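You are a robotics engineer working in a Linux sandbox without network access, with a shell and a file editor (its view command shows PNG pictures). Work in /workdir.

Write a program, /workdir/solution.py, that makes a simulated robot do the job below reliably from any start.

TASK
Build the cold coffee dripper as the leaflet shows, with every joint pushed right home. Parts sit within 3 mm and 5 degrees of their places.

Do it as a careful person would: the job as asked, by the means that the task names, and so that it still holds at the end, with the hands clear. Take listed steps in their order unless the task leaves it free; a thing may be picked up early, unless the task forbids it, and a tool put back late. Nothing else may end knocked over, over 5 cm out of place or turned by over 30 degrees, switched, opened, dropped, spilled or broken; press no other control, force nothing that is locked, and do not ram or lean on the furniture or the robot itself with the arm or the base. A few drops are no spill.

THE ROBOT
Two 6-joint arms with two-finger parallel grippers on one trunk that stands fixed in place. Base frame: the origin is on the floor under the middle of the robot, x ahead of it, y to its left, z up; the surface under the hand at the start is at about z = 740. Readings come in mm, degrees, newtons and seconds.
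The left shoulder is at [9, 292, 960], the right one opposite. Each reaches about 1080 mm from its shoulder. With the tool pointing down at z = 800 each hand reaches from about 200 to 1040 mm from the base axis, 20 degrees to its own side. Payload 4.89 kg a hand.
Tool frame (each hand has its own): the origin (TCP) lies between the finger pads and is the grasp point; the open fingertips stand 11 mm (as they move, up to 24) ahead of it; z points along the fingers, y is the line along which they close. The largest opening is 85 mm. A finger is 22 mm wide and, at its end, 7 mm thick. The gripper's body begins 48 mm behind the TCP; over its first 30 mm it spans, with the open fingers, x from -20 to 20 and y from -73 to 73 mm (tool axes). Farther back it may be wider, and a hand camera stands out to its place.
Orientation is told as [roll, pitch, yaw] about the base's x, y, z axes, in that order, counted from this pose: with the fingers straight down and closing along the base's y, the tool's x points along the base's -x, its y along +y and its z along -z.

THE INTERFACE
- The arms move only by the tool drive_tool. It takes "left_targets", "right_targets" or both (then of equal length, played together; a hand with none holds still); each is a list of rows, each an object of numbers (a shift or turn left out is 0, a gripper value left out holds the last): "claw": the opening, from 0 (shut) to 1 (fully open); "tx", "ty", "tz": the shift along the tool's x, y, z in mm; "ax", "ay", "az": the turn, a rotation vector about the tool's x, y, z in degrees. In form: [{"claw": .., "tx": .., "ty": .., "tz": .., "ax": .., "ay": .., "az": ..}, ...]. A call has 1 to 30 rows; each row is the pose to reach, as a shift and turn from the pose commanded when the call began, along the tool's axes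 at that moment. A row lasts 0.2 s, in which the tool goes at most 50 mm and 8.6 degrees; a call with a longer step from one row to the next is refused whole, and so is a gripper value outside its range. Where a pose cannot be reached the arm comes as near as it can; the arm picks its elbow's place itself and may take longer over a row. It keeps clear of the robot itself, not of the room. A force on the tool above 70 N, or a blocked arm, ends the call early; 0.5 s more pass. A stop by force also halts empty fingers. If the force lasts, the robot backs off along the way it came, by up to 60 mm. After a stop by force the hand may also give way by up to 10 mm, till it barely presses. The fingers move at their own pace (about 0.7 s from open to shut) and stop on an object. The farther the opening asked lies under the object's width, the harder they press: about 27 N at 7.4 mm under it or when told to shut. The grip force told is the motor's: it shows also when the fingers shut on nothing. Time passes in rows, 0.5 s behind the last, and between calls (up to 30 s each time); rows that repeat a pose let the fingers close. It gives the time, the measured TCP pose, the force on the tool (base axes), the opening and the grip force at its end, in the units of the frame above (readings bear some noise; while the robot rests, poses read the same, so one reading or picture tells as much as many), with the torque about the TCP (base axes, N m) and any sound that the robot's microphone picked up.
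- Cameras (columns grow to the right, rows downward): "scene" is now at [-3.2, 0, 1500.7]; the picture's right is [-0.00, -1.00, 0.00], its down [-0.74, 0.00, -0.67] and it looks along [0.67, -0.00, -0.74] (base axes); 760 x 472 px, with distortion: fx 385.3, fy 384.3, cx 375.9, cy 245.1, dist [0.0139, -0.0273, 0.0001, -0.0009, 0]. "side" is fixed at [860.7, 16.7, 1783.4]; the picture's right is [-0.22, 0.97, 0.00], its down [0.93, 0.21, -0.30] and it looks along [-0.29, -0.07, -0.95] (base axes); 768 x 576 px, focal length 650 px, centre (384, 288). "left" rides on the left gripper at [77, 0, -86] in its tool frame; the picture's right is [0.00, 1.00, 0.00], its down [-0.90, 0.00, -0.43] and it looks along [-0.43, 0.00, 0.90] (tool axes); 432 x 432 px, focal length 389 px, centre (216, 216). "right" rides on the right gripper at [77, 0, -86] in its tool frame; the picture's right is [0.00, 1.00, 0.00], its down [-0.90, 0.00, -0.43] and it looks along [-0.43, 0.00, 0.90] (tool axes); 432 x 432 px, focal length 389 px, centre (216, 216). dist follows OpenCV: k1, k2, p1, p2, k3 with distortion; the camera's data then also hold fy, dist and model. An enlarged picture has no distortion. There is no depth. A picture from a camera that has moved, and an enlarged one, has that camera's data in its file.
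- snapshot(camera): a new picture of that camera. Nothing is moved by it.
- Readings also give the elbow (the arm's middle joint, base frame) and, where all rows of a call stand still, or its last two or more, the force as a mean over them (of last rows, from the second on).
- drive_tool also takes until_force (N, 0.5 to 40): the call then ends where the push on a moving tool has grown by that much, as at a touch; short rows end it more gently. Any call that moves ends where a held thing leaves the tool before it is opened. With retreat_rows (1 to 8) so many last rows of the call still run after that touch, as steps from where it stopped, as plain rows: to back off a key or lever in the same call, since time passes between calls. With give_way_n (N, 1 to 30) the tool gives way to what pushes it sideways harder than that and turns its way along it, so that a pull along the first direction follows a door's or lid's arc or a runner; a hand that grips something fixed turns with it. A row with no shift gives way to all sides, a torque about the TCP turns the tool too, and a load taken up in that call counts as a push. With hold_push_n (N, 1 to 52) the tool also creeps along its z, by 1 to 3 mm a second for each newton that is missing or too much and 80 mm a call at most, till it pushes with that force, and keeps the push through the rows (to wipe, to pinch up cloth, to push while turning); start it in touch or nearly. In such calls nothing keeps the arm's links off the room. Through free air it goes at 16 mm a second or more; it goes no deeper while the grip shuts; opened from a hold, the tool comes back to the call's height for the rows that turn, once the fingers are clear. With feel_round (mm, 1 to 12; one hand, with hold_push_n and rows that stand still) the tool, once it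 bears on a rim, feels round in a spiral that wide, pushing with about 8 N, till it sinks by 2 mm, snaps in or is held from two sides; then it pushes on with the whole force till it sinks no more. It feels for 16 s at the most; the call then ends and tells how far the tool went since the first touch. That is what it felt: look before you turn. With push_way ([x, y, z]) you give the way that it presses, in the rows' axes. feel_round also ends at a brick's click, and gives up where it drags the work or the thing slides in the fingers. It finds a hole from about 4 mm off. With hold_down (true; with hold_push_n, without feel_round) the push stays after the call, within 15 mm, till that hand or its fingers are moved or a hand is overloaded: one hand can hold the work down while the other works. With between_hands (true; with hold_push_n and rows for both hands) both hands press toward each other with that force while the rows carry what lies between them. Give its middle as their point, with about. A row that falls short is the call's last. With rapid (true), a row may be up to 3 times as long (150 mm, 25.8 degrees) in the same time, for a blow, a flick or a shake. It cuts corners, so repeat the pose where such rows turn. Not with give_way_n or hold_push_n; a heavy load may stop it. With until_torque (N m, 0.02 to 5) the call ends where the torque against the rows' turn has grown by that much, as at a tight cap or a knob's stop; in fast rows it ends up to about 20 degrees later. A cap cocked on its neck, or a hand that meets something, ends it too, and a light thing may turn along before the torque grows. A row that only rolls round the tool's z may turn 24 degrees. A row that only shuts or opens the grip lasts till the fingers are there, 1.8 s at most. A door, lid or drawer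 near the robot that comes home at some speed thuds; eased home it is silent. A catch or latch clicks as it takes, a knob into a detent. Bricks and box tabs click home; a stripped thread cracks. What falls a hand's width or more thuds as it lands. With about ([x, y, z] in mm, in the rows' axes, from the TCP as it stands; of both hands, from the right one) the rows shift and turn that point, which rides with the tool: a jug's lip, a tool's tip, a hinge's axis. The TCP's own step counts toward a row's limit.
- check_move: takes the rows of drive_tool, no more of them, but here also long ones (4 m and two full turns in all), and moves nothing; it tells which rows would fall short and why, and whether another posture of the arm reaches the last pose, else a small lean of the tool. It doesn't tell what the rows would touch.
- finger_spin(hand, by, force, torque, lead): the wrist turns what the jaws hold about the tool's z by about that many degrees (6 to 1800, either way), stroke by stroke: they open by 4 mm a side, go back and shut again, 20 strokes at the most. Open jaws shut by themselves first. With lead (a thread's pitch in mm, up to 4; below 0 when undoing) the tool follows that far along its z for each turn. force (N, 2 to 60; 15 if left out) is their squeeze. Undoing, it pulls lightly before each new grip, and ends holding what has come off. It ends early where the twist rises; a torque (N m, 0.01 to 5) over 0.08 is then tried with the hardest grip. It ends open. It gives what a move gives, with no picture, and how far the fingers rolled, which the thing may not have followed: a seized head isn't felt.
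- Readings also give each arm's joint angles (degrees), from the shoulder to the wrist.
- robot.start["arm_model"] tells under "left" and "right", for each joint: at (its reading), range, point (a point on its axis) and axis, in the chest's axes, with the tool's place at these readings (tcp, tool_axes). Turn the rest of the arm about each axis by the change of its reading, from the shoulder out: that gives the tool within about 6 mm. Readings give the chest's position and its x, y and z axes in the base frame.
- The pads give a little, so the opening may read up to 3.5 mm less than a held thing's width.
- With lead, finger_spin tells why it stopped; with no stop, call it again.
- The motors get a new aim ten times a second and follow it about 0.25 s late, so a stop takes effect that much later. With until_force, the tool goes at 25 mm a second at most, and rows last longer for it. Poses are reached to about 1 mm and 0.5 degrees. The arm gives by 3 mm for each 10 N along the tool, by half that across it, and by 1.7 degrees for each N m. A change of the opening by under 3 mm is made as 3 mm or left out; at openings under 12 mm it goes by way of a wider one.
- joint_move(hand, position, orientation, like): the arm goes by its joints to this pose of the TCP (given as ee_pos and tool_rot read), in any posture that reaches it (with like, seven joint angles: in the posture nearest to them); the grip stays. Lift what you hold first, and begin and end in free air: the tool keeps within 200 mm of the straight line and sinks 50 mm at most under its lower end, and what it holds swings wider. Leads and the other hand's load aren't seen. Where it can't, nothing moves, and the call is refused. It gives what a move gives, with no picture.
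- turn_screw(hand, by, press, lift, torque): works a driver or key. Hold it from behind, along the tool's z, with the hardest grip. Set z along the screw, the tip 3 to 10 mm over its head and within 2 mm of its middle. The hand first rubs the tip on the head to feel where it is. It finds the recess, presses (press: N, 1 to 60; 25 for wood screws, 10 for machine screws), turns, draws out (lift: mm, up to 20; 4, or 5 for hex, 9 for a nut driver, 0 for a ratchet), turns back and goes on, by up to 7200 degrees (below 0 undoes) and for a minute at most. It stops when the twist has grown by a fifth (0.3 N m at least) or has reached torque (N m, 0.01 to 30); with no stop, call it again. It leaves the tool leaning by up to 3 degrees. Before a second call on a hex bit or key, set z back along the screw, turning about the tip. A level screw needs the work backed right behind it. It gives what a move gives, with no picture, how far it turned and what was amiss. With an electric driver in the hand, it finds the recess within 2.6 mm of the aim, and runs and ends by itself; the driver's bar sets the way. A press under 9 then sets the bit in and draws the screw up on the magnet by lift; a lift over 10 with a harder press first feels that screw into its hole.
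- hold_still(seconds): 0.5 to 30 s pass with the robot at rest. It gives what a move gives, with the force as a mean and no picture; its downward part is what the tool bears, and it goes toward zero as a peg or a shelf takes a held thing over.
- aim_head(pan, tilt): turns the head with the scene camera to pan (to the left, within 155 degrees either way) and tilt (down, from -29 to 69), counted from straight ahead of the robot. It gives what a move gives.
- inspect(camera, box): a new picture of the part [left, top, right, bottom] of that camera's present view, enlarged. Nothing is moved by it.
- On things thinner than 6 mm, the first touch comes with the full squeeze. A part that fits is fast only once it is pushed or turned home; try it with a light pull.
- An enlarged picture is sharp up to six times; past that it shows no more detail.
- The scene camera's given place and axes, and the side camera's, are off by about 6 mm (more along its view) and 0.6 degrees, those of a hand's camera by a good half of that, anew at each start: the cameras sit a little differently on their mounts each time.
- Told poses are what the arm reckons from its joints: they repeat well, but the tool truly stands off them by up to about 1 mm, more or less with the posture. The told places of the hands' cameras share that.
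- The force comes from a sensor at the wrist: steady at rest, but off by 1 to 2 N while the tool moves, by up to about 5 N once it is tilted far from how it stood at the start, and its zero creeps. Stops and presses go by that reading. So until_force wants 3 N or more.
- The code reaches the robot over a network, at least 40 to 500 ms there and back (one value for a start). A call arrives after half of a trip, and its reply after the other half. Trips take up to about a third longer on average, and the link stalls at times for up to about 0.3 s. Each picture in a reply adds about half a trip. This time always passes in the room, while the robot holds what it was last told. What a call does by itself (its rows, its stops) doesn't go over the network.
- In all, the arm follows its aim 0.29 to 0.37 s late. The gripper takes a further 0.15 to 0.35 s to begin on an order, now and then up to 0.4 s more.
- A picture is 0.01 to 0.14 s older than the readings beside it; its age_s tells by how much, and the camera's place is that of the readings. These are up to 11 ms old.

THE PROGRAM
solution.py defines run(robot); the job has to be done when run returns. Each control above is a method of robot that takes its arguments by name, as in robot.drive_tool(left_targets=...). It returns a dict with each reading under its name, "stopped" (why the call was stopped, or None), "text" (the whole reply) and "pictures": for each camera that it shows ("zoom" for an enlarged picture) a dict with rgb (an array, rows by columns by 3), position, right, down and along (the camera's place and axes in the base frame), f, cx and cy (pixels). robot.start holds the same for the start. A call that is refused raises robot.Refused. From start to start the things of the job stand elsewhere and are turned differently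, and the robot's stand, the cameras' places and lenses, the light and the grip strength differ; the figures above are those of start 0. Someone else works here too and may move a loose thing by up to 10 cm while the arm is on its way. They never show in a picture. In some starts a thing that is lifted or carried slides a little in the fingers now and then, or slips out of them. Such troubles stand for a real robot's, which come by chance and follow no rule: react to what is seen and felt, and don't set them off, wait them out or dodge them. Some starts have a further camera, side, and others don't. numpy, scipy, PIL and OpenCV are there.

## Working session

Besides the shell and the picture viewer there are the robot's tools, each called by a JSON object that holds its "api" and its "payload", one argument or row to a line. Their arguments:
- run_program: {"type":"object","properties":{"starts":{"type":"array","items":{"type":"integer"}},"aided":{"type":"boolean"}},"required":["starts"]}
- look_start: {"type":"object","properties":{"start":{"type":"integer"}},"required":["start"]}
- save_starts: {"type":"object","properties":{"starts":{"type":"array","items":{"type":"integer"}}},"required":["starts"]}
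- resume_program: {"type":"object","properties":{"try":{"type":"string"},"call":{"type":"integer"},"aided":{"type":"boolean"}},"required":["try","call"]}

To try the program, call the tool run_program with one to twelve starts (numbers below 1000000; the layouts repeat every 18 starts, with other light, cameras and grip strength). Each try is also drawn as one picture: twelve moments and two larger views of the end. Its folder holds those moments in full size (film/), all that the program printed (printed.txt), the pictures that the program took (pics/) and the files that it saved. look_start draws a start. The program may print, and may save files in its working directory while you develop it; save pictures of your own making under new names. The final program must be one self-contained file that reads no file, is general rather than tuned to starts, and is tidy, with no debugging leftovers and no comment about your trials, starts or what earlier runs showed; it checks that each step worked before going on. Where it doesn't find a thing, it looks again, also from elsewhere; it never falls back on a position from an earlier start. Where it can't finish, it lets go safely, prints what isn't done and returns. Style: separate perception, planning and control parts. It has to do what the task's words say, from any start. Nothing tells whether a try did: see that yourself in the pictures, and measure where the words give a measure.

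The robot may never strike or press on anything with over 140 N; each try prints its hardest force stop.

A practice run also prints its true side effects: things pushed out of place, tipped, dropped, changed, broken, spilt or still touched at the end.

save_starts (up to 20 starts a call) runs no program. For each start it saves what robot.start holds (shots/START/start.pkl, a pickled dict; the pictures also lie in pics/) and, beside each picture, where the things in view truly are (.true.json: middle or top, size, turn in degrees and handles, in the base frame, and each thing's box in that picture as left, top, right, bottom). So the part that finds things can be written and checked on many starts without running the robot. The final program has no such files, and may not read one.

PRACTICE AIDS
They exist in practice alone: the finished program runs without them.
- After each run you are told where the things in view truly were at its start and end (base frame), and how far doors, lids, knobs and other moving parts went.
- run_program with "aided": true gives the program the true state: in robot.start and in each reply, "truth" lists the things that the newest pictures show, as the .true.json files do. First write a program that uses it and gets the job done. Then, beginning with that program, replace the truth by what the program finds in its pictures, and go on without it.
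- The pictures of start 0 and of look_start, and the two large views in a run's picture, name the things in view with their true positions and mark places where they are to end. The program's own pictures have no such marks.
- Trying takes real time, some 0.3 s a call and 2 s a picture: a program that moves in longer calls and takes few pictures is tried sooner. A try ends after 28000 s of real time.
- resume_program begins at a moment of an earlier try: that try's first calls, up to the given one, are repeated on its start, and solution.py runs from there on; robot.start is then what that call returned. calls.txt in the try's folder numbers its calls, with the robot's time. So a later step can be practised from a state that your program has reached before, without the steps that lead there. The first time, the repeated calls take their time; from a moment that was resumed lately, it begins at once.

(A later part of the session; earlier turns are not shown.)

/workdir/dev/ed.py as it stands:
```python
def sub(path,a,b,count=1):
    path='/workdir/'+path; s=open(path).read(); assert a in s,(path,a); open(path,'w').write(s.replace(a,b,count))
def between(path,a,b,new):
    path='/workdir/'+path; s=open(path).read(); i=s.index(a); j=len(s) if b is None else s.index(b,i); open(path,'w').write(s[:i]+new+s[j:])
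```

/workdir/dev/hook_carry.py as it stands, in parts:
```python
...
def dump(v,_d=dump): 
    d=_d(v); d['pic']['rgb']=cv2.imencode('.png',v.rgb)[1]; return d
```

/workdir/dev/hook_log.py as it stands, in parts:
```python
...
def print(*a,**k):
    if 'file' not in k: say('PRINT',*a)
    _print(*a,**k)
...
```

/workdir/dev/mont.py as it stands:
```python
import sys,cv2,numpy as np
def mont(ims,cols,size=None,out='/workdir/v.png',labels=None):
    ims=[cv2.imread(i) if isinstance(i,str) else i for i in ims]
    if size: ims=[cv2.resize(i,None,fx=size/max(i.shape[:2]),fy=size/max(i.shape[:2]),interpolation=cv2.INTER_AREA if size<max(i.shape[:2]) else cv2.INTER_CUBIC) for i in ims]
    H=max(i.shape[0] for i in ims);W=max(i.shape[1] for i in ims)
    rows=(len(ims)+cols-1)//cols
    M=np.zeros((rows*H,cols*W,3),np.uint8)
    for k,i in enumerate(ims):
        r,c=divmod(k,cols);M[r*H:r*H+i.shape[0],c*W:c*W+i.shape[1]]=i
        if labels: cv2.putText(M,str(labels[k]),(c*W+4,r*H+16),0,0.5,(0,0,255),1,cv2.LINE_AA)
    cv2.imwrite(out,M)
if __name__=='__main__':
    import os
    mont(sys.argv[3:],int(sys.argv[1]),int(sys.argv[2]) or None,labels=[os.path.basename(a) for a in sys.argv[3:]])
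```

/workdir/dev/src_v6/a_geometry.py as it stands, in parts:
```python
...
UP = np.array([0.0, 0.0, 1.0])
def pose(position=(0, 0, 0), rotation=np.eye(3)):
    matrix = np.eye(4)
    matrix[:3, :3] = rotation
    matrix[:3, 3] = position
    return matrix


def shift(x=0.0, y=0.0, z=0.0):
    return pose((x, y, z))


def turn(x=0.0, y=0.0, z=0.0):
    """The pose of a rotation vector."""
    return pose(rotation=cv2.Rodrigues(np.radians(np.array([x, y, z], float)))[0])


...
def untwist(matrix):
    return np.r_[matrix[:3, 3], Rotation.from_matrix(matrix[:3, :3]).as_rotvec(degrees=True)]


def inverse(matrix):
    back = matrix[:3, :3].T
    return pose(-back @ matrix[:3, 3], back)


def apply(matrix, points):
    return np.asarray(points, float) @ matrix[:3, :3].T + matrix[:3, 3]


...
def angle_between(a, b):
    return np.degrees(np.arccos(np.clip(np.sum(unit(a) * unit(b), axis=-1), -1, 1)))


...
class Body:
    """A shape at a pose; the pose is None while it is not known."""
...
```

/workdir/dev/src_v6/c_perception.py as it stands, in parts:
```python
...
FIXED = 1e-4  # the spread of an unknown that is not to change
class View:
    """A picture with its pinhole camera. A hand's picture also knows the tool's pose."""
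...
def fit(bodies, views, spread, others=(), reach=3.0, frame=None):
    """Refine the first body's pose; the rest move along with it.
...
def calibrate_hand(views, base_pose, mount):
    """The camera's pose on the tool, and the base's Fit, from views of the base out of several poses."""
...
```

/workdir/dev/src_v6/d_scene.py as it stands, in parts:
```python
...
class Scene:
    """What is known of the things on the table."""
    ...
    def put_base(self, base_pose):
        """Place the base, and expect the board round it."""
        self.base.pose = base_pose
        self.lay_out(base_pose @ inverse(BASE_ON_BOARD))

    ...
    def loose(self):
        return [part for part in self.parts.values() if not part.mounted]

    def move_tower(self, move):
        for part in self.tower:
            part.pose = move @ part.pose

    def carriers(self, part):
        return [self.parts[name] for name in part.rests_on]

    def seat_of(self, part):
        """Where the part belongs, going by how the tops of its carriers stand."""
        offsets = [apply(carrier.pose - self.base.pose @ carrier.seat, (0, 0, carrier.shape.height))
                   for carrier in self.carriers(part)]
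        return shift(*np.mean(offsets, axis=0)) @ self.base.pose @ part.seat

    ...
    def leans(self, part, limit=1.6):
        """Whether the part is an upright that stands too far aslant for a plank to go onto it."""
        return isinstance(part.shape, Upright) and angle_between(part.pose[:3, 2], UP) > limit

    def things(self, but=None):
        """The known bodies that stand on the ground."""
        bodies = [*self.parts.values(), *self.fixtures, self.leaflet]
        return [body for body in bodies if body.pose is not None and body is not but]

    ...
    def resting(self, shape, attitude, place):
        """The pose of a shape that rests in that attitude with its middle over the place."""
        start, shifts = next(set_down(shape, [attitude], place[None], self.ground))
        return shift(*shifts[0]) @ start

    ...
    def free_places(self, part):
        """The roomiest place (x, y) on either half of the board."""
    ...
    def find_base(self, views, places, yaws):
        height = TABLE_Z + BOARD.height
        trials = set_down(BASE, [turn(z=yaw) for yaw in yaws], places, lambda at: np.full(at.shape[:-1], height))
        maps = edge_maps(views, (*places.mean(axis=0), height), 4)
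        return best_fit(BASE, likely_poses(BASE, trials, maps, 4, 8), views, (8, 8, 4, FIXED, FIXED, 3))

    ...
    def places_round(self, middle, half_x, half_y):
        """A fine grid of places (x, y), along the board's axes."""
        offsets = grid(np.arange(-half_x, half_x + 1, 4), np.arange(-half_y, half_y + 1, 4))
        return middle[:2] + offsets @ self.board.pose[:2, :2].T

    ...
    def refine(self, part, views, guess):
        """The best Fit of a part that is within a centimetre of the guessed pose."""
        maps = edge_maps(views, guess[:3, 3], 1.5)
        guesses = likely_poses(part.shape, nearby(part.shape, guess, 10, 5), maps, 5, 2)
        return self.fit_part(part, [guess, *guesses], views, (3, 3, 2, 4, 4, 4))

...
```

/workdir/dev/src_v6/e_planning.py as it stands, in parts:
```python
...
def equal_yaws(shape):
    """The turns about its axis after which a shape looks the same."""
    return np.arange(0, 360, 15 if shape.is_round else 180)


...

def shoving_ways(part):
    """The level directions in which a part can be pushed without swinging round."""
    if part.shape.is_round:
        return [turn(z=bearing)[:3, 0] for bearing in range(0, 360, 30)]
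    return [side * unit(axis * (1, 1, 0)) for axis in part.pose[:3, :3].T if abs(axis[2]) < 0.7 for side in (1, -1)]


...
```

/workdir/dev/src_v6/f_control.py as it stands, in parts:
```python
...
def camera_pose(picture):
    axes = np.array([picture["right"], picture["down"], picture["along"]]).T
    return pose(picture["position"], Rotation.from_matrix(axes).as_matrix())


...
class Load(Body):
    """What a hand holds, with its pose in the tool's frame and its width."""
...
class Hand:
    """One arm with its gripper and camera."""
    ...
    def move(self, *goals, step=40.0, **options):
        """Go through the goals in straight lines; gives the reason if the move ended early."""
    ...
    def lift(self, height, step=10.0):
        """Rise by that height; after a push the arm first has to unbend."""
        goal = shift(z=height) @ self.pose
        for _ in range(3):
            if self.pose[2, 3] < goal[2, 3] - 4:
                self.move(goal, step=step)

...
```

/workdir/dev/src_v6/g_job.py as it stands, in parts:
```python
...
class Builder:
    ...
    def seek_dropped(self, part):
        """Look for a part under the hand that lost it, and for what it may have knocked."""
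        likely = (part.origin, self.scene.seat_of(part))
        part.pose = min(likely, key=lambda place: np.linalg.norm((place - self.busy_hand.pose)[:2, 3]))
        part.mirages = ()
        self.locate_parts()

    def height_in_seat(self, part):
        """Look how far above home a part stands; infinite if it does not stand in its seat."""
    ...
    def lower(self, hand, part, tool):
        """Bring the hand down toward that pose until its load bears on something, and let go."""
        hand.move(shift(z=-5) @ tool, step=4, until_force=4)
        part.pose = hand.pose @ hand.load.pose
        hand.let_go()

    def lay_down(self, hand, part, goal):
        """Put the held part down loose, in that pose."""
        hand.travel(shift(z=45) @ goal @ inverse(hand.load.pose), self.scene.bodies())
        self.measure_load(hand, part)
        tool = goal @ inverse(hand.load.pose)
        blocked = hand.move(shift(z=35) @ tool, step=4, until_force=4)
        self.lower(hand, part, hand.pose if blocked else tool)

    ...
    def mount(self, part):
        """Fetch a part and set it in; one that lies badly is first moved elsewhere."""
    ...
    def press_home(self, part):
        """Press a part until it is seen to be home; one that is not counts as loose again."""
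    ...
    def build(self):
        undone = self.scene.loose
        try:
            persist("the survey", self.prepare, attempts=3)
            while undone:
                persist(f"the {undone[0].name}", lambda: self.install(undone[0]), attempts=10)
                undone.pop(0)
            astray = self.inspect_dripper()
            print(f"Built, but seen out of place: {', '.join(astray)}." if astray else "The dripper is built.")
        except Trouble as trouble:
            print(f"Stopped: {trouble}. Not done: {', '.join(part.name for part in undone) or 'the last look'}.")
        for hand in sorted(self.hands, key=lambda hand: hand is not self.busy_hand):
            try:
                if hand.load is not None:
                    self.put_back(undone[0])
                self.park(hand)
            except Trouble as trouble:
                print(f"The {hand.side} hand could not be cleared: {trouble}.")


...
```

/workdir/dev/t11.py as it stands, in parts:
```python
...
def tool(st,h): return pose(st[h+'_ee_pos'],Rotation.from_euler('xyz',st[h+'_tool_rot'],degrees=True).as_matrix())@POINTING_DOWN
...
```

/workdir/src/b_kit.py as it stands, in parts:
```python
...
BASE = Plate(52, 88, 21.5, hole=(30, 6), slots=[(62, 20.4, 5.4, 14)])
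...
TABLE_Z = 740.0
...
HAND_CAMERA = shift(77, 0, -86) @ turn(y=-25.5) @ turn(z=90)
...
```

View /workdir/runs/031_start145/film.png

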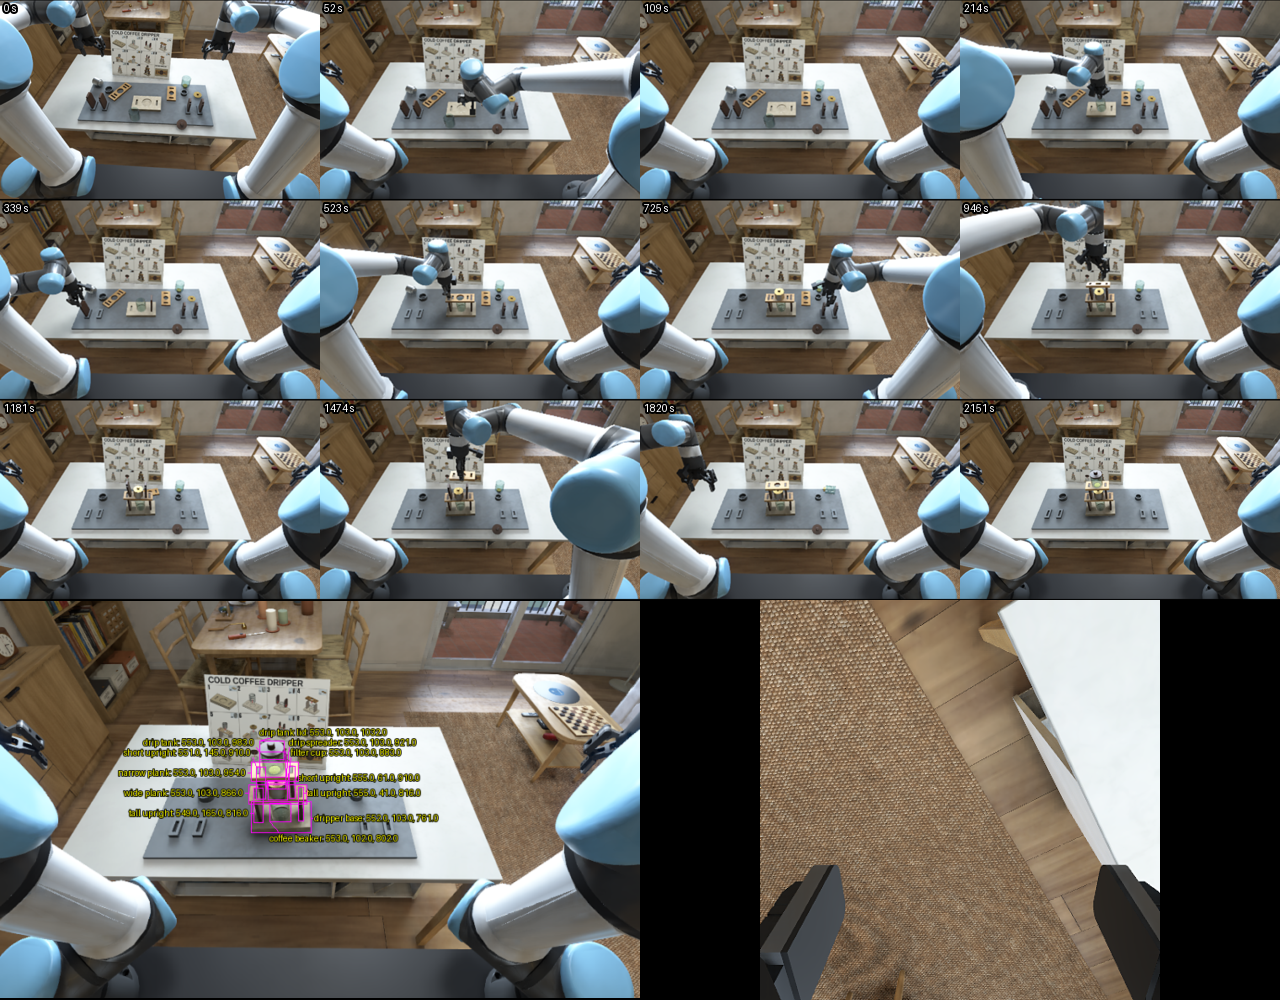

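```bash
cd /workdir/runs/031_start145; ls pics | wc -l; ls pics | grep png | sed -n '1,400p' | tr '\n' ' ' | cut -c1-1500; echo; sed -n '1,3p;470,475p' calls.txt | cut -c1-300; grep -n -i "stop\|left the" calls.txt | cut -c1-200 | head -5
```

```text
616
000_left.png 000_right.png 000_scene.png 000_side.png 005_scene.png 006_zoom.png 009_left.png 011_left.png 014_left.png 016_left.png 019_left.png 021_left.png 024_left.png 030_right.png 032_right.png 035_right.png 037_right.png 040_right.png 042_right.png 045_right.png 049_zoom.png 050_zoom.png 051_zoom.png 052_zoom.png 054_zoom.png 055_zoom.png 056_zoom.png 057_zoom.png 058_zoom.png 059_zoom.png 062_left.png 064_left.png 067_left.png 069_left.png 073_right.png 076_right.png 080_zoom.png 083_zoom.png 085_zoom.png 088_zoom.png 090_zoom.png 094_zoom.png 098_left.png 108_zoom.png 110_zoom.png 122_zoom.png 124_zoom.png 127_zoom.png 129_zoom.png 132_zoom.png 136_zoom.png 140_left.png 149_zoom.png 152_zoom.png 163_zoom.png 165_zoom.png 167_zoom.png 170_zoom.png 173_zoom.png 176_zoom.png 182_zoom.png 183_zoom.png 184_zoom.png 185_zoom.png 186_zoom.png 187_zoom.png 190_left.png 192_left.png 195_left.png 197_left.png 200_right.png 202_right.png 206_zoom.png 208_zoom.png 211_zoom.png 214_zoom.png 219_left.png 228_zoom.png 230_zoom.png 241_zoom.png 243_zoom.png 245_zoom.png 247_zoom.png 250_zoom.png 254_zoom.png 258_left.png 267_zoom.png 269_zoom.png 292_zoom.png 294_zoom.png 297_zoom.png 299_zoom.png 302_zoom.png 305_zoom.png 311_left.png 319_zoom.png 321_zoom.png 332_zoom.png 334_zoom.png 337_zoom.png 339_zoom.png 343_zoom.png 346_zoom.png 350_right.png 358_zoom.png 361_zoom.png 371_zoom.png 373_zoom.png 375_zoom.png 377_zoom.png 382_zoom.png 385_zoom.png 389_right.png 398_zoom.png 40

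1 3.2 s drive_tool
2 6.9 s drive_tool
3 8.2 s aim_head
470 1005.6 s inspect
471 1006.0 s inspect
472 1006.5 s inspect
473 1008.9 s drive_tool
474 1011.9 s drive_tool
475 1012.1 s snapshot
```

```bash
cd /workdir && python3 - <<'E'
import glob,cv2,re,sys,numpy as np
sys.path.insert(0,'dev')
from mont import mont
T={int(l.split()[0]):float(l.split()[1]) for l in open('runs/031_start145/calls.txt') if l[0].isdigit()}
import json
ims=[]
fs=[]
for f in sorted(glob.glob('runs/031_start145/pics/*.png')):
    n=int(f.split('/')[-1][:3]); t=T.get(n,0)
    if 850<t<1700:
        im=cv2.imread(f)
        if im.shape[0]==im.shape[1]:
            fs.append((n,t,f))
print(len(fs),[(n,round(t),f[-8:-4]) for n,t,f in fs])
E
```

```text
94 [(398, 862, 'zoom'), (400, 864, 'zoom'), (410, 885, 'zoom'), (412, 888, 'zoom'), (414, 893, 'zoom'), (416, 900, 'zoom'), (420, 908, 'zoom'), (423, 909, 'zoom'), (427, 916, 'ight'), (435, 933, 'zoom'), (437, 936, 'zoom'), (448, 961, 'zoom'), (450, 965, 'zoom'), (452, 970, 'zoom'), (454, 976, 'zoom'), (457, 984, 'zoom'), (460, 990, 'zoom'), (475, 1012, 'left'), (477, 1016, 'left'), (479, 1019, 'left'), (481, 1022, 'left'), (485, 1034, 'ight'), (487, 1038, 'ight'), (490, 1048, 'zoom'), (493, 1066, 'zoom'), (495, 1070, 'zoom'), (497, 1073, 'zoom'), (499, 1077, 'zoom'), (501, 1087, 'zoom'), (503, 1089, 'zoom'), (505, 1093, 'zoom'), (508, 1099, 'zoom'), (511, 1102, 'zoom'), (526, 1148, 'left'), (528, 1154, 'left'), (530, 1156, 'left'), (532, 1164, 'left'), (535, 1170, 'ight'), (537, 1177, 'ight'), (540, 1178, 'zoom'), (542, 1179, 'zoom'), (545, 1184, 'zoom'), (547, 1188, 'zoom'), (549, 1191, 'zoom'), (551, 1194, 'zoom'), (554, 1203, 'zoom'), (557, 1206, 'zoom'), (561, 1220, 'left'), (563, 1249, 'left'), (568, 1266, 'left'), (570, 1269, 'left'), (575, 1279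, 'left'), (577, 1283, 'left'), (580, 1291, 'left'), (585, 1304, 'left'), (600, 1343, 'left'), (602, 1361, 'left'), (604, 1363, 'left'), (606, 1365, 'left'), (609, 1372, 'ight'), (611, 1390, 'ight'), (614, 1394, 'zoom'), (616, 1398, 'zoom'), (619, 1404, 'zoom'), (621, 1411, 'zoom'), (625, 1425, 'zoom'), (628, 1435, 'zoom'), (632, 1445, 'ight'), (638, 1458, 'ight'), (642, 1467, 'ight'), (645, 1476, 'ight'), (649, 1484, 'ight'), (651, 1486, 'ight'), (653, 1504, 'ight'), (657, 1509, 'ight'), (659, 1515, 'ight'), (662, 1535, 'ight'), (666, 1541, 'ight'), (668, 1544, 'ight'), (673, 1555, 'ight'), (681, 1573, 'zoom'), (683, 1577, 'zoom'), (689, 1596, 'zoom'), (692, 1607, 'zoom'), (696, 1618, 'ight'), (703, 1634, 'ight'), (705, 1641, 'ight'), (709, 1645, 'ight'), (711, 1649, 'ight'), (715, 1670, 'ight'), (719, 1680, 'ight'), (721, 1682, 'ight'), (725, 1693, 'ight'), (727, 1698, 'ight')]
```

```bash
cd /workdir && python3 - <<'E'
import glob,cv2,numpy as np
T={int(l.split()[0]):float(l.split()[1]) for l in open('runs/031_start145/calls.txt') if l[0].isdigit()}
ns=[416,423,427,437,448,452,457,460,490,495,501,508,511,547,554,557,561,563,568,570,575,577,580,585,614,621,628,632,638,642,645,649,651,657,662,666,668,673,683,692]
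ims=[]
for n in ns:
    f=glob.glob(f'runs/031_start145/pics/{n}_*.png')[0]; im=cv2.resize(cv2.imread(f),(230,230),interpolation=cv2.INTER_AREA)
    cv2.putText(im,f'{n} {T[n]:.0f}s',(3,15),0,.5,(0,255,255),2); ims.append(im)
cv2.imwrite('v.png',np.vstack([np.hstack(ims[i:i+8]) for i in range(0,40,8)]))
E
```

```text
(no output)
```

View /workdir/v.png

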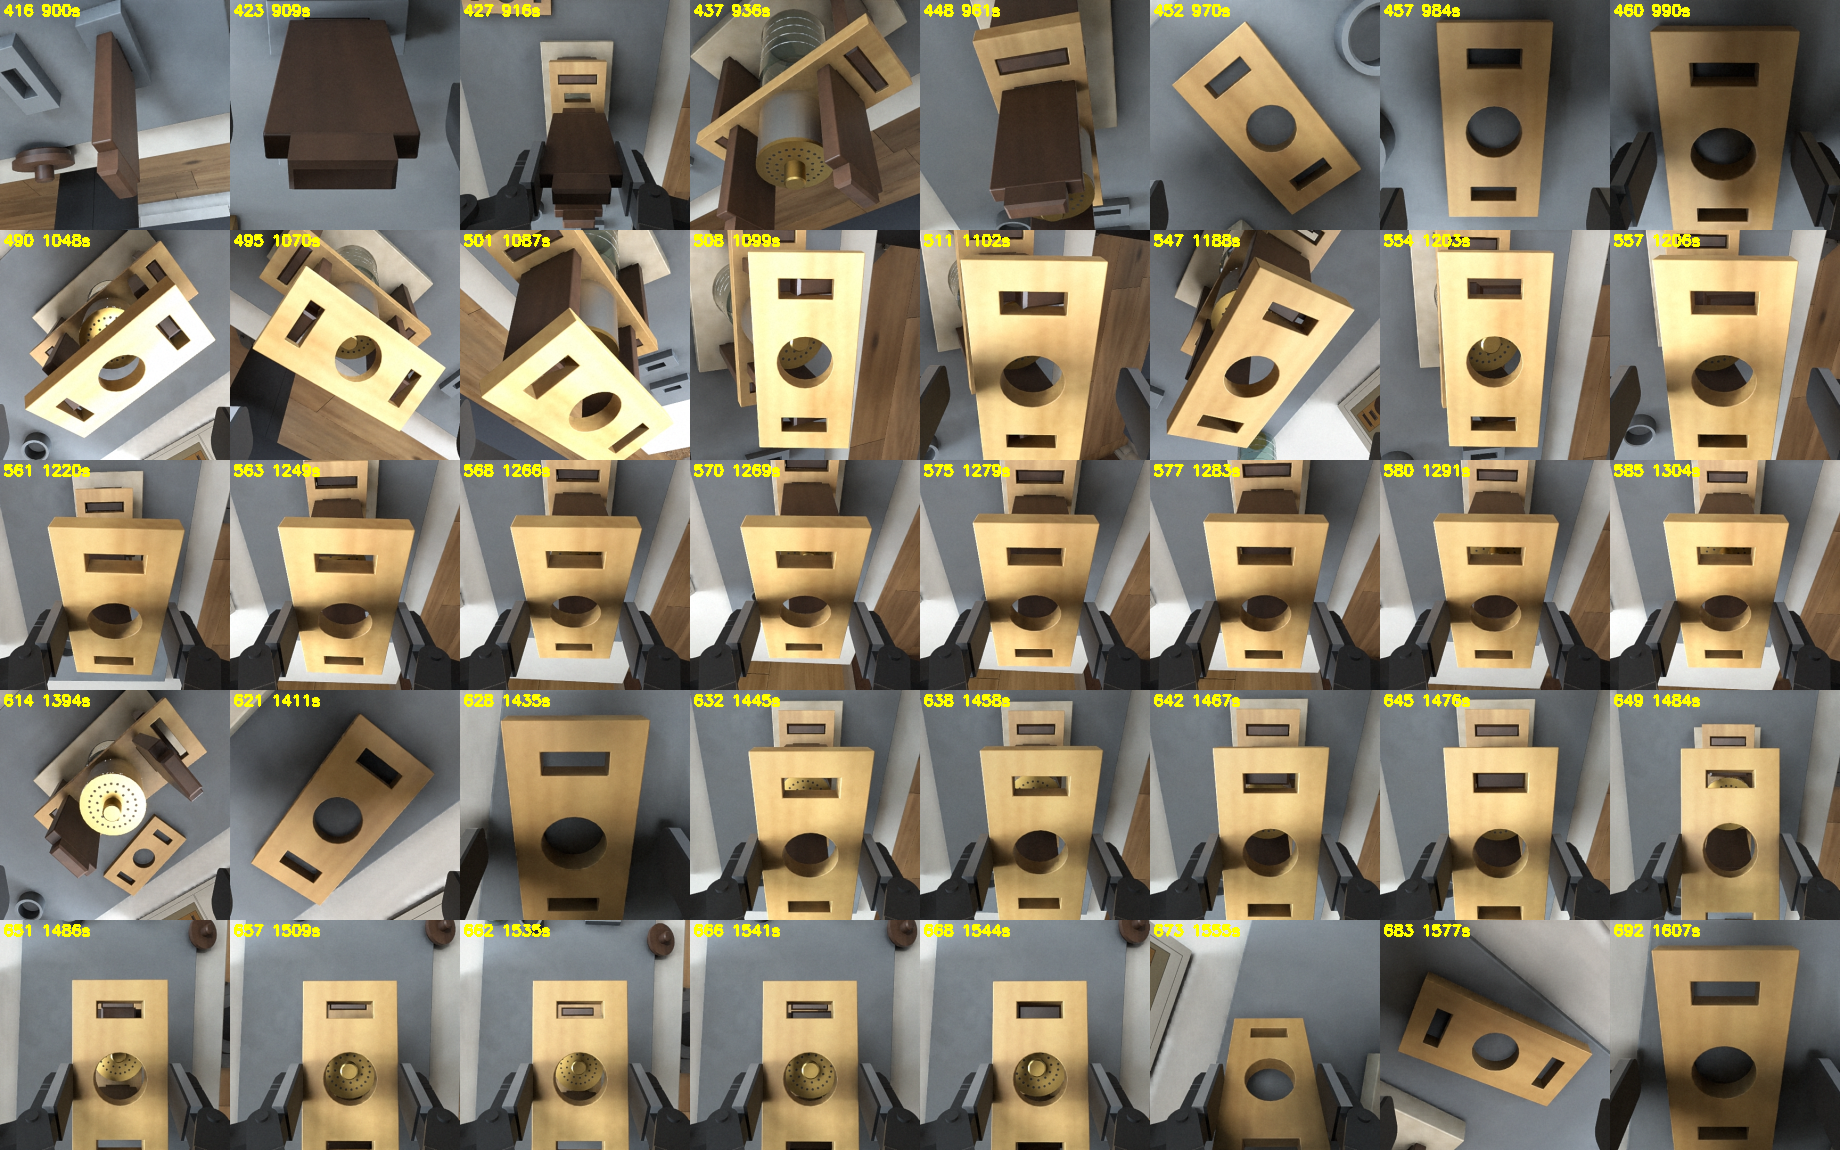

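```bash
cd /workdir && cat runs/031_start145/pics/561_left.json; echo; cat runs/031_start145/pics/557_zoom.json; echo; cat > dev/t44.py <<'E'
exec(open('/workdir/dev/lib.py').read())
R='/workdir/runs/031_start145/pics/'
st=pickle.load(open('/workdir/shots/0/start.pkl','rb'))
class L: state=st
told={s:inverse(Hand(L,s).pose)@camera_pose(st['pictures'][s]) for s in('left','right')}
print(untwist(inverse(HAND_CAMERA)@told['left']))
def pic(n):
    f=glob.glob(R+f'{n:03d}_*.png')[0]; j=json.load(open(f[:-3]+'json')); j['rgb']=cv2.imread(f)[...,::-1].copy(); return j
E
python3 dev/t44.py; sed -n '555,600p' runs/031_start145/calls.txt | tr '\n' ';'
```

```text
{"position": [544.8, 19.3, 1105.5], "right": [-0.9999, -0.0099, 0.0034], "down": [-0.0075, 0.9039, 0.4276], "along": [-0.0073, 0.4276, -0.904], "f": 389.3, "cx": 216.0, "cy": 216.0, "age_s": 0.042}
{"position": [580.7, 13.5, 1073.9], "right": [-0.9759, -0.0422, 0.214], "down": [0.054, 0.9039, 0.4241], "along": [-0.2113, 0.4255, -0.8799], "f": 454.6, "cx": 213.7, "cy": 179.8, "age_s": 0.029}
[-1.    0.63  0.08 -0.04 -0.04  0.06]
555 1202.8 s snapshot;556 1205.8 s drive_tool;557 1206.1 s snapshot;558 1210.4 s drive_tool;559 1214.7 s drive_tool;560 1215.0 s inspect;561 1219.8 s drive_tool;562 1220.1 s inspect;563 1249.3 s drive_tool;564 1249.6 s inspect;565 1254.5 s drive_tool;566 1254.7 s inspect;567 1260.8 s drive_tool;568 1266.1 s drive_tool;569 1268.8 s drive_tool;570 1269.0 s inspect;571 1270.8 s drive_tool;572 1274.1 s drive_tool;573 1274.5 s inspect;574 1277.0 s drive_tool;575 1279.0 s drive_tool;576 1282.5 s drive_tool;577 1282.8 s snapshot;578 1288.9 s drive_tool;579 1290.4 s drive_tool;580 1290.7 s inspect;581 1298.0 s drive_tool;582 1299.5 s drive_tool;583 1299.8 s snapshot;584 1302.2 s drive_tool;585 1304.4 s drive_tool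;586 1306.9 s drive_tool;587 1307.1 s snapshot;588 1324.7 s drive_tool;589 1325.0 s snapshot;590 1326.8 s drive_tool;591 1328.1 s drive_tool;592 1330.1 s drive_tool;593 1330.3 s snapshot;594 1332.9 s drive_tool;595 1333.2 s snapshot;596 1335.2 s drive_tool;597 1335.5 s snapshot;598 1337.6 s drive_tool;599 1340.2 s drive_tool;600 1342.8 s drive_tool;
```

```bash
cd /workdir && cat >> dev/t44.py <<'E'
C=[l.split() for l in open(R+'../calls.txt') if l[0].isdigit()]
PC=[(int(c[0]),float(c[1])) for c in C if c[3] in('snapshot','inspect')]
PN=sorted({int(os.path.basename(f)[:3]) for f in glob.glob(R+'*.png')})[1:]
print(len(PC),len(PN)); WHEN=dict(zip(PN,PC))
def hview(n,side,mount,opening=85):
    j=pic(n); tool=camera_pose(j)@inverse(told[side]); return View(j,tool@mount,tool,opening)
if not os.path.exists('/tmp/cal145.pkl'):
    s=Scene(); s.put_base(shift(543,97,750)@turn(z=1)); M={}
    for side,ns in(('left',(9,11,14,16,19,21,24)),('right',(30,32,35,37,40,42,45))):
        m=HAND_CAMERA; V=[hview(n,side,m) for n in ns]
        f=s.find_base(V,s.places_round(s.base.middle,32,32),[-1,1,3])
        for _ in range(3): m,f=calibrate_hand(V,f.pose,m)
        M[side]=m; print(side,untwist(f.pose),f.support); s.put_base(f.pose)
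    pickle.dump((M,s.base.pose),open('/tmp/cal145.pkl','wb'))
M,BP=pickle.load(open('/tmp/cal145.pkl','rb'))
def tower():
    s=Scene(); s.put_base(BP)
    for p in s.loose[:8]: p.pose=BP@p.seat; p.mounted=True
    return s
if len(sys.argv)<2:
  for n in [n for n in PN if 540<=n<=730]:
    f=glob.glob(R+f'{n:03d}_*.png')[0]; side=f.split('_')[-1][:-4]
    if side not in M: continue
    v=hview(n,side,M[side],58); print(n,WHEN[n],side,'tool',v.tool[:3,3].round(1),'tilt',angle_between(v.tool[:3,2],-UP).round(1),'axis',v.tool[:3,2])
E
python3 dev/t44.py
```

```text
[-1.    0.63  0.08 -0.04 -0.04  0.06]
304 304
left [543.24  95.42 750.18  -0.    -0.     0.58] 0.9594393968582153
right [543.1   96.13 750.6   -0.    -0.     0.65] 0.9323835372924805
561 (509, 1099.3) left tool [ 542.6   95.3 1019. ] tilt 0.3 axis [-0. -0. -1.]
563 (511, 1102.0) left tool [ 543.    91.9 1020.9] tilt 11.4 axis [ 0.01  0.2  -0.98]
568 (516, 1117.3) left tool [ 551.7   97.4 1020.4] tilt 11.7 axis [ 0.    0.2  -0.98]
570 (518, 1119.7) left tool [ 551.6   94.5 1027.8] tilt 16.0 axis [-0.    0.28 -0.96]
575 (522, 1126.4) left tool [ 553.    94.  1000.4] tilt 15.8 axis [ 0.    0.27 -0.96]
577 (524, 1144.2) left tool [553.2  94.4 998.4] tilt 15.9 axis [ 0.01  0.27 -0.96]
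580 (527, 1148.2) left tool [ 551.8   97.4 1024.9] tilt 10.0 axis [-0.    0.17 -0.98]
585 (532, 1163.5) left tool [ 551.5   96.8 1026.5] tilt 9.4 axis [ 0.    0.16 -0.99]
600 (546, 1184.7) left tool [ 473.4  436.4 1005.8] tilt 22.1 axis [-0.38  0.01 -0.93]
602 (548, 1187.9) left tool [ 702.9  438.6 1005. ] tilt 22.1 axis [-0.38  0.01 -0.93]
604 (550, 1191.7) left tool [ 642.5  115.4 1000.2] tilt 5.1 axis [-0.08  0.03 -1.  ]
606 (552, 1194.8) left tool [ 476.    89.4 1005.4] tilt 22.0 axis [-0.35  0.13 -0.93]
609 (555, 1202.8) right tool [ 479.2 -237.1 1005.1] tilt 22.2 axis [-0.35 -0.13 -0.93]
611 (557, 1206.1) right tool [ 708.7 -235.  1004.9] tilt 22.2 axis [-0.35 -0.13 -0.93]
632 (577, 1282.8) right tool [ 551.5  101.1 1018.7] tilt 0.4 axis [ 0.   -0.01 -1.  ]
638 (583, 1299.8) right tool [ 551.8  101.5 1017.9] tilt 0.6 axis [-0.   -0.01 -1.  ]
642 (587, 1307.1) right tool [552.2 101.9 991.7] tilt 0.4 axis [ 0.01 -0.   -1.  ]
645 (589, 1325.0) right tool [552.3 100.7 987.9] tilt 0.5 axis [-0.01 -0.   -1.  ]
649 (593, 1330.3) right tool [ 551.4  103.3 1016.8] tilt 9.1 axis [ 0.01 -0.16 -0.99]
651 (595, 1333.2) right tool [ 551.5  108.4 1017.7] tilt 25.2 axis [ 0.02 -0.43 -0.9 ]
653 (597, 1335.5) right tool [ 551.5  109.2 1021. ] tilt 26.1 axis [ 0.02 -0.44 -0.9 ]
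657 (601, 1343.1) right tool [551.  107.3 986.9] tilt 26.0 axis [ 0.02 -0.44 -0.9 ]
659 (603, 1360.8) right tool [551.2 108.1 985.7] tilt 26.3 axis [ 0.02 -0.44 -0.9 ]
662 (606, 1364.7) right tool [ 552.4  106.8 1020.2] tilt 26.7 axis [ 0.02 -0.45 -0.89]
666 (610, 1372.6) right tool [552.  109.1 985.5] tilt 26.8 axis [ 0.03 -0.45 -0.89]
668 (612, 1390.4) right tool [545.  112.1 983.1] tilt 26.4 axis [ 0.05 -0.44 -0.9 ]
673 (616, 1397.5) right tool [684.7  58.8 818.8] tilt 29.4 axis [ 0.12 -0.48 -0.87]
696 (639, 1458.7) right tool [ 552.5  101.5 1019.7] tilt 0.1 axis [ 0. -0. -1.]
703 (645, 1475.8) right tool [ 552.7  101.9 1018.7] tilt 0.5 axis [ 0.01 -0.   -1.  ]
705 (647, 1478.2) right tool [ 552.3  101.4 1024. ] tilt 0.4 axis [ 0.01 -0.   -1.  ]
709 (651, 1486.3) right tool [552.8 102.4 987.2] tilt 0.6 axis [ 0.01 -0.   -1.  ]
711 (653, 1504.0) right tool [551.5 102.4 985.6] tilt 0.5 axis [ 0.01 -0.   -1.  ]
715 (657, 1509.3) right tool [ 552.1  101.6 1023.9] tilt 0.5 axis [ 0.   -0.01 -1.  ]
719 (661, 1517.6) right tool [551.  107.3 983.5] tilt 0.5 axis [ 0.01  0.   -1.  ]
721 (663, 1535.4) right tool [551.3 108.6 982.5] tilt 0.6 axis [ 0.01 -0.01 -1.  ]
725 (667, 1540.9) right tool [ 550.7  105.5 1024.6] tilt 2.9 axis [ 0.01  0.05 -1.  ]
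727 (669, 1544.5) right tool [ 552.    88.  1026.6] tilt 35.8 axis [-0.03  0.58 -0.81]
729 (671, 1546.9) right tool [ 551.4   93.5 1024.3] tilt 40.1 axis [-0.03  0.64 -0.77]
```

```bash
cd /workdir && cat > dev/t45.py <<'E'
sys_argv=__import__('sys').argv; sys_argv.append('x')
exec(open('/workdir/dev/t44.py').read())
def zview(n,side):
    j=pic(n); tool=camera_pose(j)@inverse(told[side]); return View(j,tool@M[side],tool,85)
print([(n,WHEN[n][0],round(WHEN[n][1]),glob.glob(R+f'{n:03d}_*.png')[0][-8:-4]) for n in PN if 448<=n<=562 or 720<n<780])
ims=[]
for ns,side in(((448,450),'right'),((490,493),'right'),((490,493),'left'),((545,547),'left'),((549,551),'left'),((614,616),'left'),((614,616),'right')):
    V=[zview(n,side) for n in ns]; s=tower()
    best=max((fit([Body(b.shape,shift(dx,dy)@b.pose) for b in (s.parts['wide plank'],s.base)],V,(3,3,1,FIXED,FIXED,2),s.tower[2:4]) for dx,dy in((0,0),(9,6),(5,3))),key=lambda f:f.support)
    s.move_tower(best.pose@inverse(s.parts['wide plank'].pose)); print(ns,side,'tower',untwist(s.base.pose),round(best.support,2))
    for nm in('left short upright','right short upright'):
        p=s.parts[nm]; f=s.refine(p,V,p.pose); print('   ',nm,untwist(inverse(s.base.pose@p.seat)@f.pose),round(f.support,2))
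E
python3 dev/t45.py
```

```text
[-1.    0.63  0.08 -0.04 -0.04  0.06]
304 304
[(448, 400, 864, 'zoom'), (450, 402, 868, 'zoom'), (452, 404, 872, 'zoom'), (454, 406, 877, 'zoom'), (457, 409, 883, 'zoom'), (460, 412, 888, 'zoom'), (468, 419, 908, 'zoom'), (469, 420, 908, 'zoom'), (470, 421, 908, 'zoom'), (471, 422, 909, 'zoom'), (472, 423, 909, 'zoom'), (473, 424, 910, 'zoom'), (475, 426, 913, 'left'), (477, 428, 916, 'left'), (479, 430, 920, 'left'), (481, 432, 923, 'left'), (485, 436, 934, 'ight'), (487, 438, 937, 'ight'), (490, 441, 946, 'zoom'), (493, 443, 951, 'zoom'), (495, 445, 954, 'zoom'), (497, 447, 958, 'zoom'), (499, 449, 961, 'zoom'), (501, 451, 965, 'zoom'), (503, 453, 971, 'zoom'), (505, 455, 976, 'zoom'), (508, 458, 985, 'zoom'), (511, 461, 990, 'zoom'), (518, 467, 1004, 'zoom'), (519, 468, 1005, 'zoom'), (520, 469, 1005, 'zoom'), (521, 470, 1006, 'zoom'), (522, 471, 1006, 'zoom'), (523, 472, 1006, 'zoom'), (526, 475, 1012, 'left'), (528, 477, 1016, 'left'), (530, 479, 1019, 'left'), (532, 481, 1022, 'left'), (535, 484, 1031, 'ight'), (537, 486, 1034, 'ight'), (540, 489, 1043, 'zoom'), (542, 491, 1048, 'zoom'), (545, 493, 1066, 'zoom'), (547, 495, 1070, 'zoom'), (549, 497, 1073, 'zoom'), (551, 499, 1077, 'zoom'), (554, 502, 1087, 'zoom'), (557, 505, 1093, 'zoom'), (561, 509, 1099, 'left'), (721, 663, 1535, 'ight'), (725, 667, 1541, 'ight'), (727, 669, 1544, 'ight'), (729, 671, 1547, 'ight'), (733, 674, 1555, 'zoom'), (736, 677, 1564, 'ight'), (738, 679, 1568, 'ight'), (746, 687, 1591, 'zoom'), (748, 689, 1596, 'zoom'), (753, 694, 1613, 'zoom'), (756, 697, 1618, 'zoom'), (760, 701, 1626, 'ight'), (763, 704, 1634, 'zoom'), (767, 707, 1642, 'ight'), (769, 709, 1645, 'ight'), (773, 713, 1652, 'ight'), (775, 715, 1670, 'ight'), (778, 718, 1674, 'ight')]
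(448, 450) right tower [544.35  96.24 749.76  -0.    -0.     0.79] 0.59
    left short upright [ 0.04  1.31  0.1   0.38  0.04 -0.77] 0.92
    right short upright [ 0.19  0.46  0.39 -0.22 -0.12 -0.6 ] 0.91
(490, 493) right tower [541.71  95.29 749.     0.    -0.     2.28] 0.22
    left short upright [-5.89  0.39 -5.11  0.88  6.51 -1.6 ] 0.4
    right short upright [-0.14  1.52 -5.78  6.2   1.07 15.53] 0.35
(490, 493) left tower [544.33  95.71 749.6   -0.     0.     0.62] 0.56
    left short upright [-1.59  0.31  3.73  0.05  5.54  0.84] 0.48
    right short upright [ 0.29 -0.84 -0.32 -0.42 -0.13  0.42] 0.42
(545, 547) left tower [550.8  100.65 752.46  -0.    -0.     2.07] 0.36
    left short upright [ 3.13 -3.68  8.68  4.63 -3.33  0.34] 0.44
    right short upright [ 1.9  -4.05 -4.67  0.25 -2.52 -1.02] 0.47
(549, 551) left tower [550.89 100.5  751.78  -0.    -0.     1.99] 0.35
    left short upright [-4.69  5.36  7.51 -3.51 -6.26  1.8 ] 0.48
    right short upright [ 2.04 -4.52 -8.75 -0.15 -2.33 -0.77] 0.47
(614, 616) left tower [552.17 103.9  749.94  -0.     0.     3.26] 0.35
    left short upright [ 2.41  0.08 14.71 -4.51  1.05 -0.35] 0.85
    right short upright [ 1.22  0.47  4.15  1.89  1.54 -0.22] 0.9
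(614, 616) right tower [551.27 105.17 750.67   0.    -0.     1.63] 0.28
    left short upright [-7.04 -1.36 -6.97 -5.25 -4.57  0.8 ] 0.57
    right short upright [-0.46 -1.76 -2.29  1.41  1.29 -1.21] 0.64
```

```bash
cd /workdir && cp -r src dev/src_v7 && cat dev/hook_resume.py dev/hook_drop.py; grep -n "def take(" -A8 src/g_job.py; grep -n "def put_back" -A24 src/g_job.py; grep -n "class Load" -B1 -A4 src/f_control.py; grep -n "put_back\|Load(" src/*.py dev/hook*.py
```

```text
# continue the job from the state in a log (after hook_log); /workdir/dev/resume.txt: RUN_start time
def _resume(robot):
    name,t=open('/workdir/dev/resume.txt').read().split()[:2]
    L=pickle.load(open(f'/workdir/runs/{name}/log.pkl','rb')); e=[x for x in L if x['t']<=float(t)+.05][-1]
    st=dict(pickle.load(open('/workdir/shots/0/start.pkl','rb'))); st.update({k:v for k,v in robot.start.items() if k!='pictures'})
    st['pictures']={s:robot.snapshot(camera=s)['pictures'][s] for s in('left','right')}
    robot.start=st; b=Builder(robot); s=b.scene
    s.lay_out(e['board']); s.leaflet.pose=e['leaflet']
    for n,p in s.parts.items(): p.pose=e['poses'][n]; p.mounted=n in e['mounted']
    V=[v for v in next(x for x in L if x['kind']=='survey')['views'] if v['tool'] is not None]
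    for h,v in zip(b.hands,(V[0],V[-1])): h.mount=inverse(v['tool'])@v['camera']; print(untwist(inverse(HAND_CAMERA)@h.mount))
    b.busy_hand=max(b.hands,key=lambda h:np.linalg.norm((h.pose-h.arm.rest)[:3,3]))
    if e['kind']=='tower': s.parts[e['part']].pose=e['fits'][0][0]
    loose=[p for p in s.parts.values() if not p.mounted or p.name==e['part']]
    for h in b.hands: b.park(h)
    b.head.face(0,50); b.calibrate_head()
    b.prepare=lambda:None
    stop=open('/workdir/dev/resume.txt').read().split()[2:]
    if stop: loose=loose[:int(stop[0])]; b.inspect_dripper=lambda:[]
    old=Scene.loose; first=[loose]
    Scene.loose=property(lambda self: first.pop() if first else old.fget(self))
    global persist; _p=persist; persist=lambda n,st,attempts: _p(n,st,2)
    b.build()
_run=_resume
# stress test of the recovery: the test itself drops parts, mostly over the tower
_take=Builder.take; DROPPED=set(); RNG=None; DUE=None
def take(self,part,plan):
    global RNG,DUE
    if RNG is None: RNG=np.random.default_rng(int(abs(self.scene.base.pose[0,3])*1000))
    h=_take(self,part,plan); DUE=None
    if part.name not in DROPPED and RNG.random()<0.7:
        DUE=(part,RNG.choice(['near','hover','low'],p=[.2,.4,.4]),RNG.uniform(0,1))
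    DROPPED.add(part.name)
    return h
Builder.take=take
_drive=Hand.drive
def drive(self,poses,**k):
    global DUE
    if DUE and self.load is not None and 'hold_push_n' not in k:
        part,how,u=DUE; seat=B.scene.seat_of(part)
        for i,p in enumerate(poses):
            d=(p@self.load.pose-seat)[:3,3]; side=np.hypot(*d[:2])
            if {'near':side<10+50*u,'hover':side<3 and d[2]<part.entry+39-24*u,'low':side<3 and d[2]<part.entry+15-13*u}[how]:
                DUE=None; _drive(self,poses[:i+1],**k); say('DROP',part.name,how,d)
                self.set_opening(self.opening+6); self.link.call('hold_still',seconds=0.5); self.set_opening(0)
                return _drive(self,[self.aim]) or 'left the tool'
    return _drive(self,poses,**k)
Hand.drive=drive
251:    def take(self, part, plan):
252-        """Grip a part and lift it; gives the hand."""
253-        hand, held = self.grip(part, plan)
254-        hand.load, part.origin, part.pose = Load(part.shape, held, hand.opening), part.pose, None
255-        hand.lift(35, step=8)
256-        return hand
257-
258-    def measure_load(self, hand, part):
259-        """Look how the part lies in the fingers; gives the view and how far it has slid."""
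401:    def put_back(self, part):
402-        """Return a part that is still in the hand to where it was taken from, or else set it straight down."""
403-        hand = self.busy_hand
404-        if hand.load is not None:
405-            try:
406-                self.lay_down(hand, part, part.origin)
407-            except NoWay:
408-                lowest = apply(hand.pose @ hand.load.pose, part.shape.hull)[:, 2].min()
409-                self.lower(hand, part, shift(z=TABLE_Z - lowest) @ hand.pose)
410-
411-    def install(self, part):
412-        """Get a part home, from whatever state the last attempt has left."""
413-        self.put_back(part)
414-        if part.pose is None and part.origin is not None:
415-            self.seek_dropped(part)
416-        if not part.mounted:
417-            self.mount(part)
418-            part.mounted = True
419-        self.press_home(part)
420-
421-    # ---- The whole job
422-
423-    def inspect_dripper(self):
424-        """The names of the parts that are seen out of their places in the finished dripper."""
425-        scene = self.scene
52-@dataclass(eq=False)
53:class Load(Body):
54-    """What a hand holds, with its pose in the tool's frame and its width."""
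55-    width: float = 0.0
56-
57-
src/f_control.py:53:class Load(Body):
src/g_job.py:254:        hand.load, part.origin, part.pose = Load(part.shape, held, hand.opening), part.pose, None
src/g_job.py:401:    def put_back(self, part):
src/g_job.py:413:        self.put_back(part)
src/g_job.py:452:                    self.put_back(undone[0])
```

```bash
cd /workdir && python3 - <<'E'
import sys; sys.path.insert(0,'dev')
from ed import *
sub('src/f_control.py','''    """What a hand holds, with its pose in the tool's frame and its width."""
    width: float = 0.0
''','''    """The part that a hand holds, with its pose in the tool's frame and its width."""
    width: float = 0.0
    part: Part = None
''',1)
sub('src/d_scene.py','''    def things(self, but=None):''','''    def is_aloft(self, shape, where):
        """Whether a shape at that pose is up on the tower."""
        return apply(where, shape.hull)[:, 2].min() > self.base.pose[2, 3] + BASE.height + 10

    def things(self, but=None):''',1)
sub('src/e_planning.py','''def shoving_ways(part):''','''def plan_unjamming(part, seat):
    """For a part that is caught askew on its joint, the pose in line with the joint and just clear of it; else None."""
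    offset = part.middle - apply(seat, part.shape.middle)
    seats = [seat @ turn(z=yaw) for yaw in equal_yaws(part.shape)]
    angles = [np.linalg.norm(untwist(inverse(each) @ part.pose)[3:]) for each in seats]
    if np.linalg.norm(offset) < part.entry + 8 and min(angles) < 25:
        return shift(z=max(offset[2], part.entry) + 2) @ seats[np.argmin(angles)]
    return None


def shoving_ways(part):''',1)
sub('src/g_job.py','''        hand.load, part.origin, part.pose = Load(part.shape, held, hand.opening), part.pose, None
        hand.lift(35, step=8)
''','''        clear = plan_unjamming(part, self.scene.seat_of(part))
        hand.load, part.origin, part.pose = Load(part.shape, held, hand.opening, part), part.pose, None
        if clear is not None:
            hand.move(clear @ inverse(held), step=1, until_force=12)
        hand.lift(35, step=8)
''',1)
between('src/g_job.py','    def put_back(self, part):','    # ---- The whole job','''    def check_uprights(self, part):
        """Look whether the uprights under a part have been pulled up or knocked, and press them home again if so."""
        for carrier in self.scene.carriers(part):
            if isinstance(carrier.shape, Upright) and (self.height_in_seat(carrier) > 1.5 or self.scene.leans(carrier)):
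                self.press_home(carrier)

    def put_back(self, hand):
        """Return what is still in the hand to the ground, where it came from if that can be, or set it straight down."""
        if hand.load is None:
            return
        scene, part = self.scene, hand.load.part
        goal = part.origin
        if scene.is_aloft(part.shape, goal):
            place = min(scene.free_places(part), key=lambda each: np.linalg.norm(each - hand.arm.foot[:2]))
            goal = scene.resting(part.shape, pose(rotation=goal[:3, :3]), place)
        try:
            self.lay_down(hand, part, goal)
        except NoWay:
            lowest = apply(hand.pose @ hand.load.pose, part.shape.hull)[:, 2].min()
            self.lower(hand, part, shift(z=TABLE_Z - lowest) @ hand.pose)

    def install(self, part):
        """Get a part home, from whatever state the last attempt has left."""
        self.put_back(self.busy_hand)
        for carrier in self.scene.carriers(part):
            if not carrier.mounted:
                self.install(carrier)
        if part.origin is not None and not part.mounted:
            if part.pose is None:
                self.seek_dropped(part)
            if part.pose is not None and not self.scene.is_aloft(part.shape, part.pose):
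                self.check_uprights(part)
        if not part.mounted:
            self.mount(part)
            part.mounted = True
        self.press_home(part)

''')
sub('src/g_job.py','''                if hand.load is not None:
                    self.put_back(undone[0])
''','''                self.put_back(hand)
''',1)
sub('src/g_job.py','''            print(f"Stopped: {trouble}. Not done: {', '.join(part.name for part in undone) or 'the last look'}.")
''','''            names = [name for name, part in self.scene.parts.items() if part in undone or not part.mounted]
            print(f"Stopped: {trouble}. Not done: {', '.join(names) or 'the last look'}.")
''',1)
E
awk 'length>120' src/*.py; cat dev/ed.py; sed -n '/def check_uprights/,/def inspect_dripper/p' src/g_job.py | tail -12; grep -n "def set_down" -A10 src/c_perception.py src/d_scene.py
```

```text
        """Return what is still in the hand to the ground, where it came from if that can be, or set it straight down."""
def sub(path,a,b,count=1):
    path='/workdir/'+path; s=open(path).read(); assert a in s,(path,a); open(path,'w').write(s.replace(a,b,count))
def between(path,a,b,new):
    path='/workdir/'+path; s=open(path).read(); i=s.index(a); j=len(s) if b is None else s.index(b,i); open(path,'w').write(s[:i]+new+s[j:])
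            if part.pose is None:
                self.seek_dropped(part)
            if part.pose is not None and not self.scene.is_aloft(part.shape, part.pose):
                self.check_uprights(part)
        if not part.mounted:
            self.mount(part)
            part.mounted = True
        self.press_home(part)

    # ---- The whole job

    def inspect_dripper(self):
src/d_scene.py:3:def set_down(shape, attitudes, places, ground, rises=(0,)):
src/d_scene.py-4-    """Trials with the shape's middle over each place, in each attitude, and by each rise above the ground."""
src/d_scene.py-5-    tiles = np.unique(places // 120, axis=0, return_inverse=True)[1].ravel()
src/d_scene.py-6-    for attitude in attitudes:
src/d_scene.py-7-        start = attitude @ shift(*-shape.middle)
src/d_scene.py-8-        hull = apply(start, shape.hull)
src/d_scene.py-9-        low = hull[hull[:, 2] < hull[:, 2].min() + 23]
src/d_scene.py-10-        shifts = np.c_[places, (ground(places[:, None] + low[:, :2]) - low[:, 2]).max(axis=1)]
src/d_scene.py-11-        for tile in np.unique(tiles):
src/d_scene.py-12-            yield start, np.vstack([shifts[tiles == tile] + rise * UP for rise in rises])
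src/d_scene.py-13-
```

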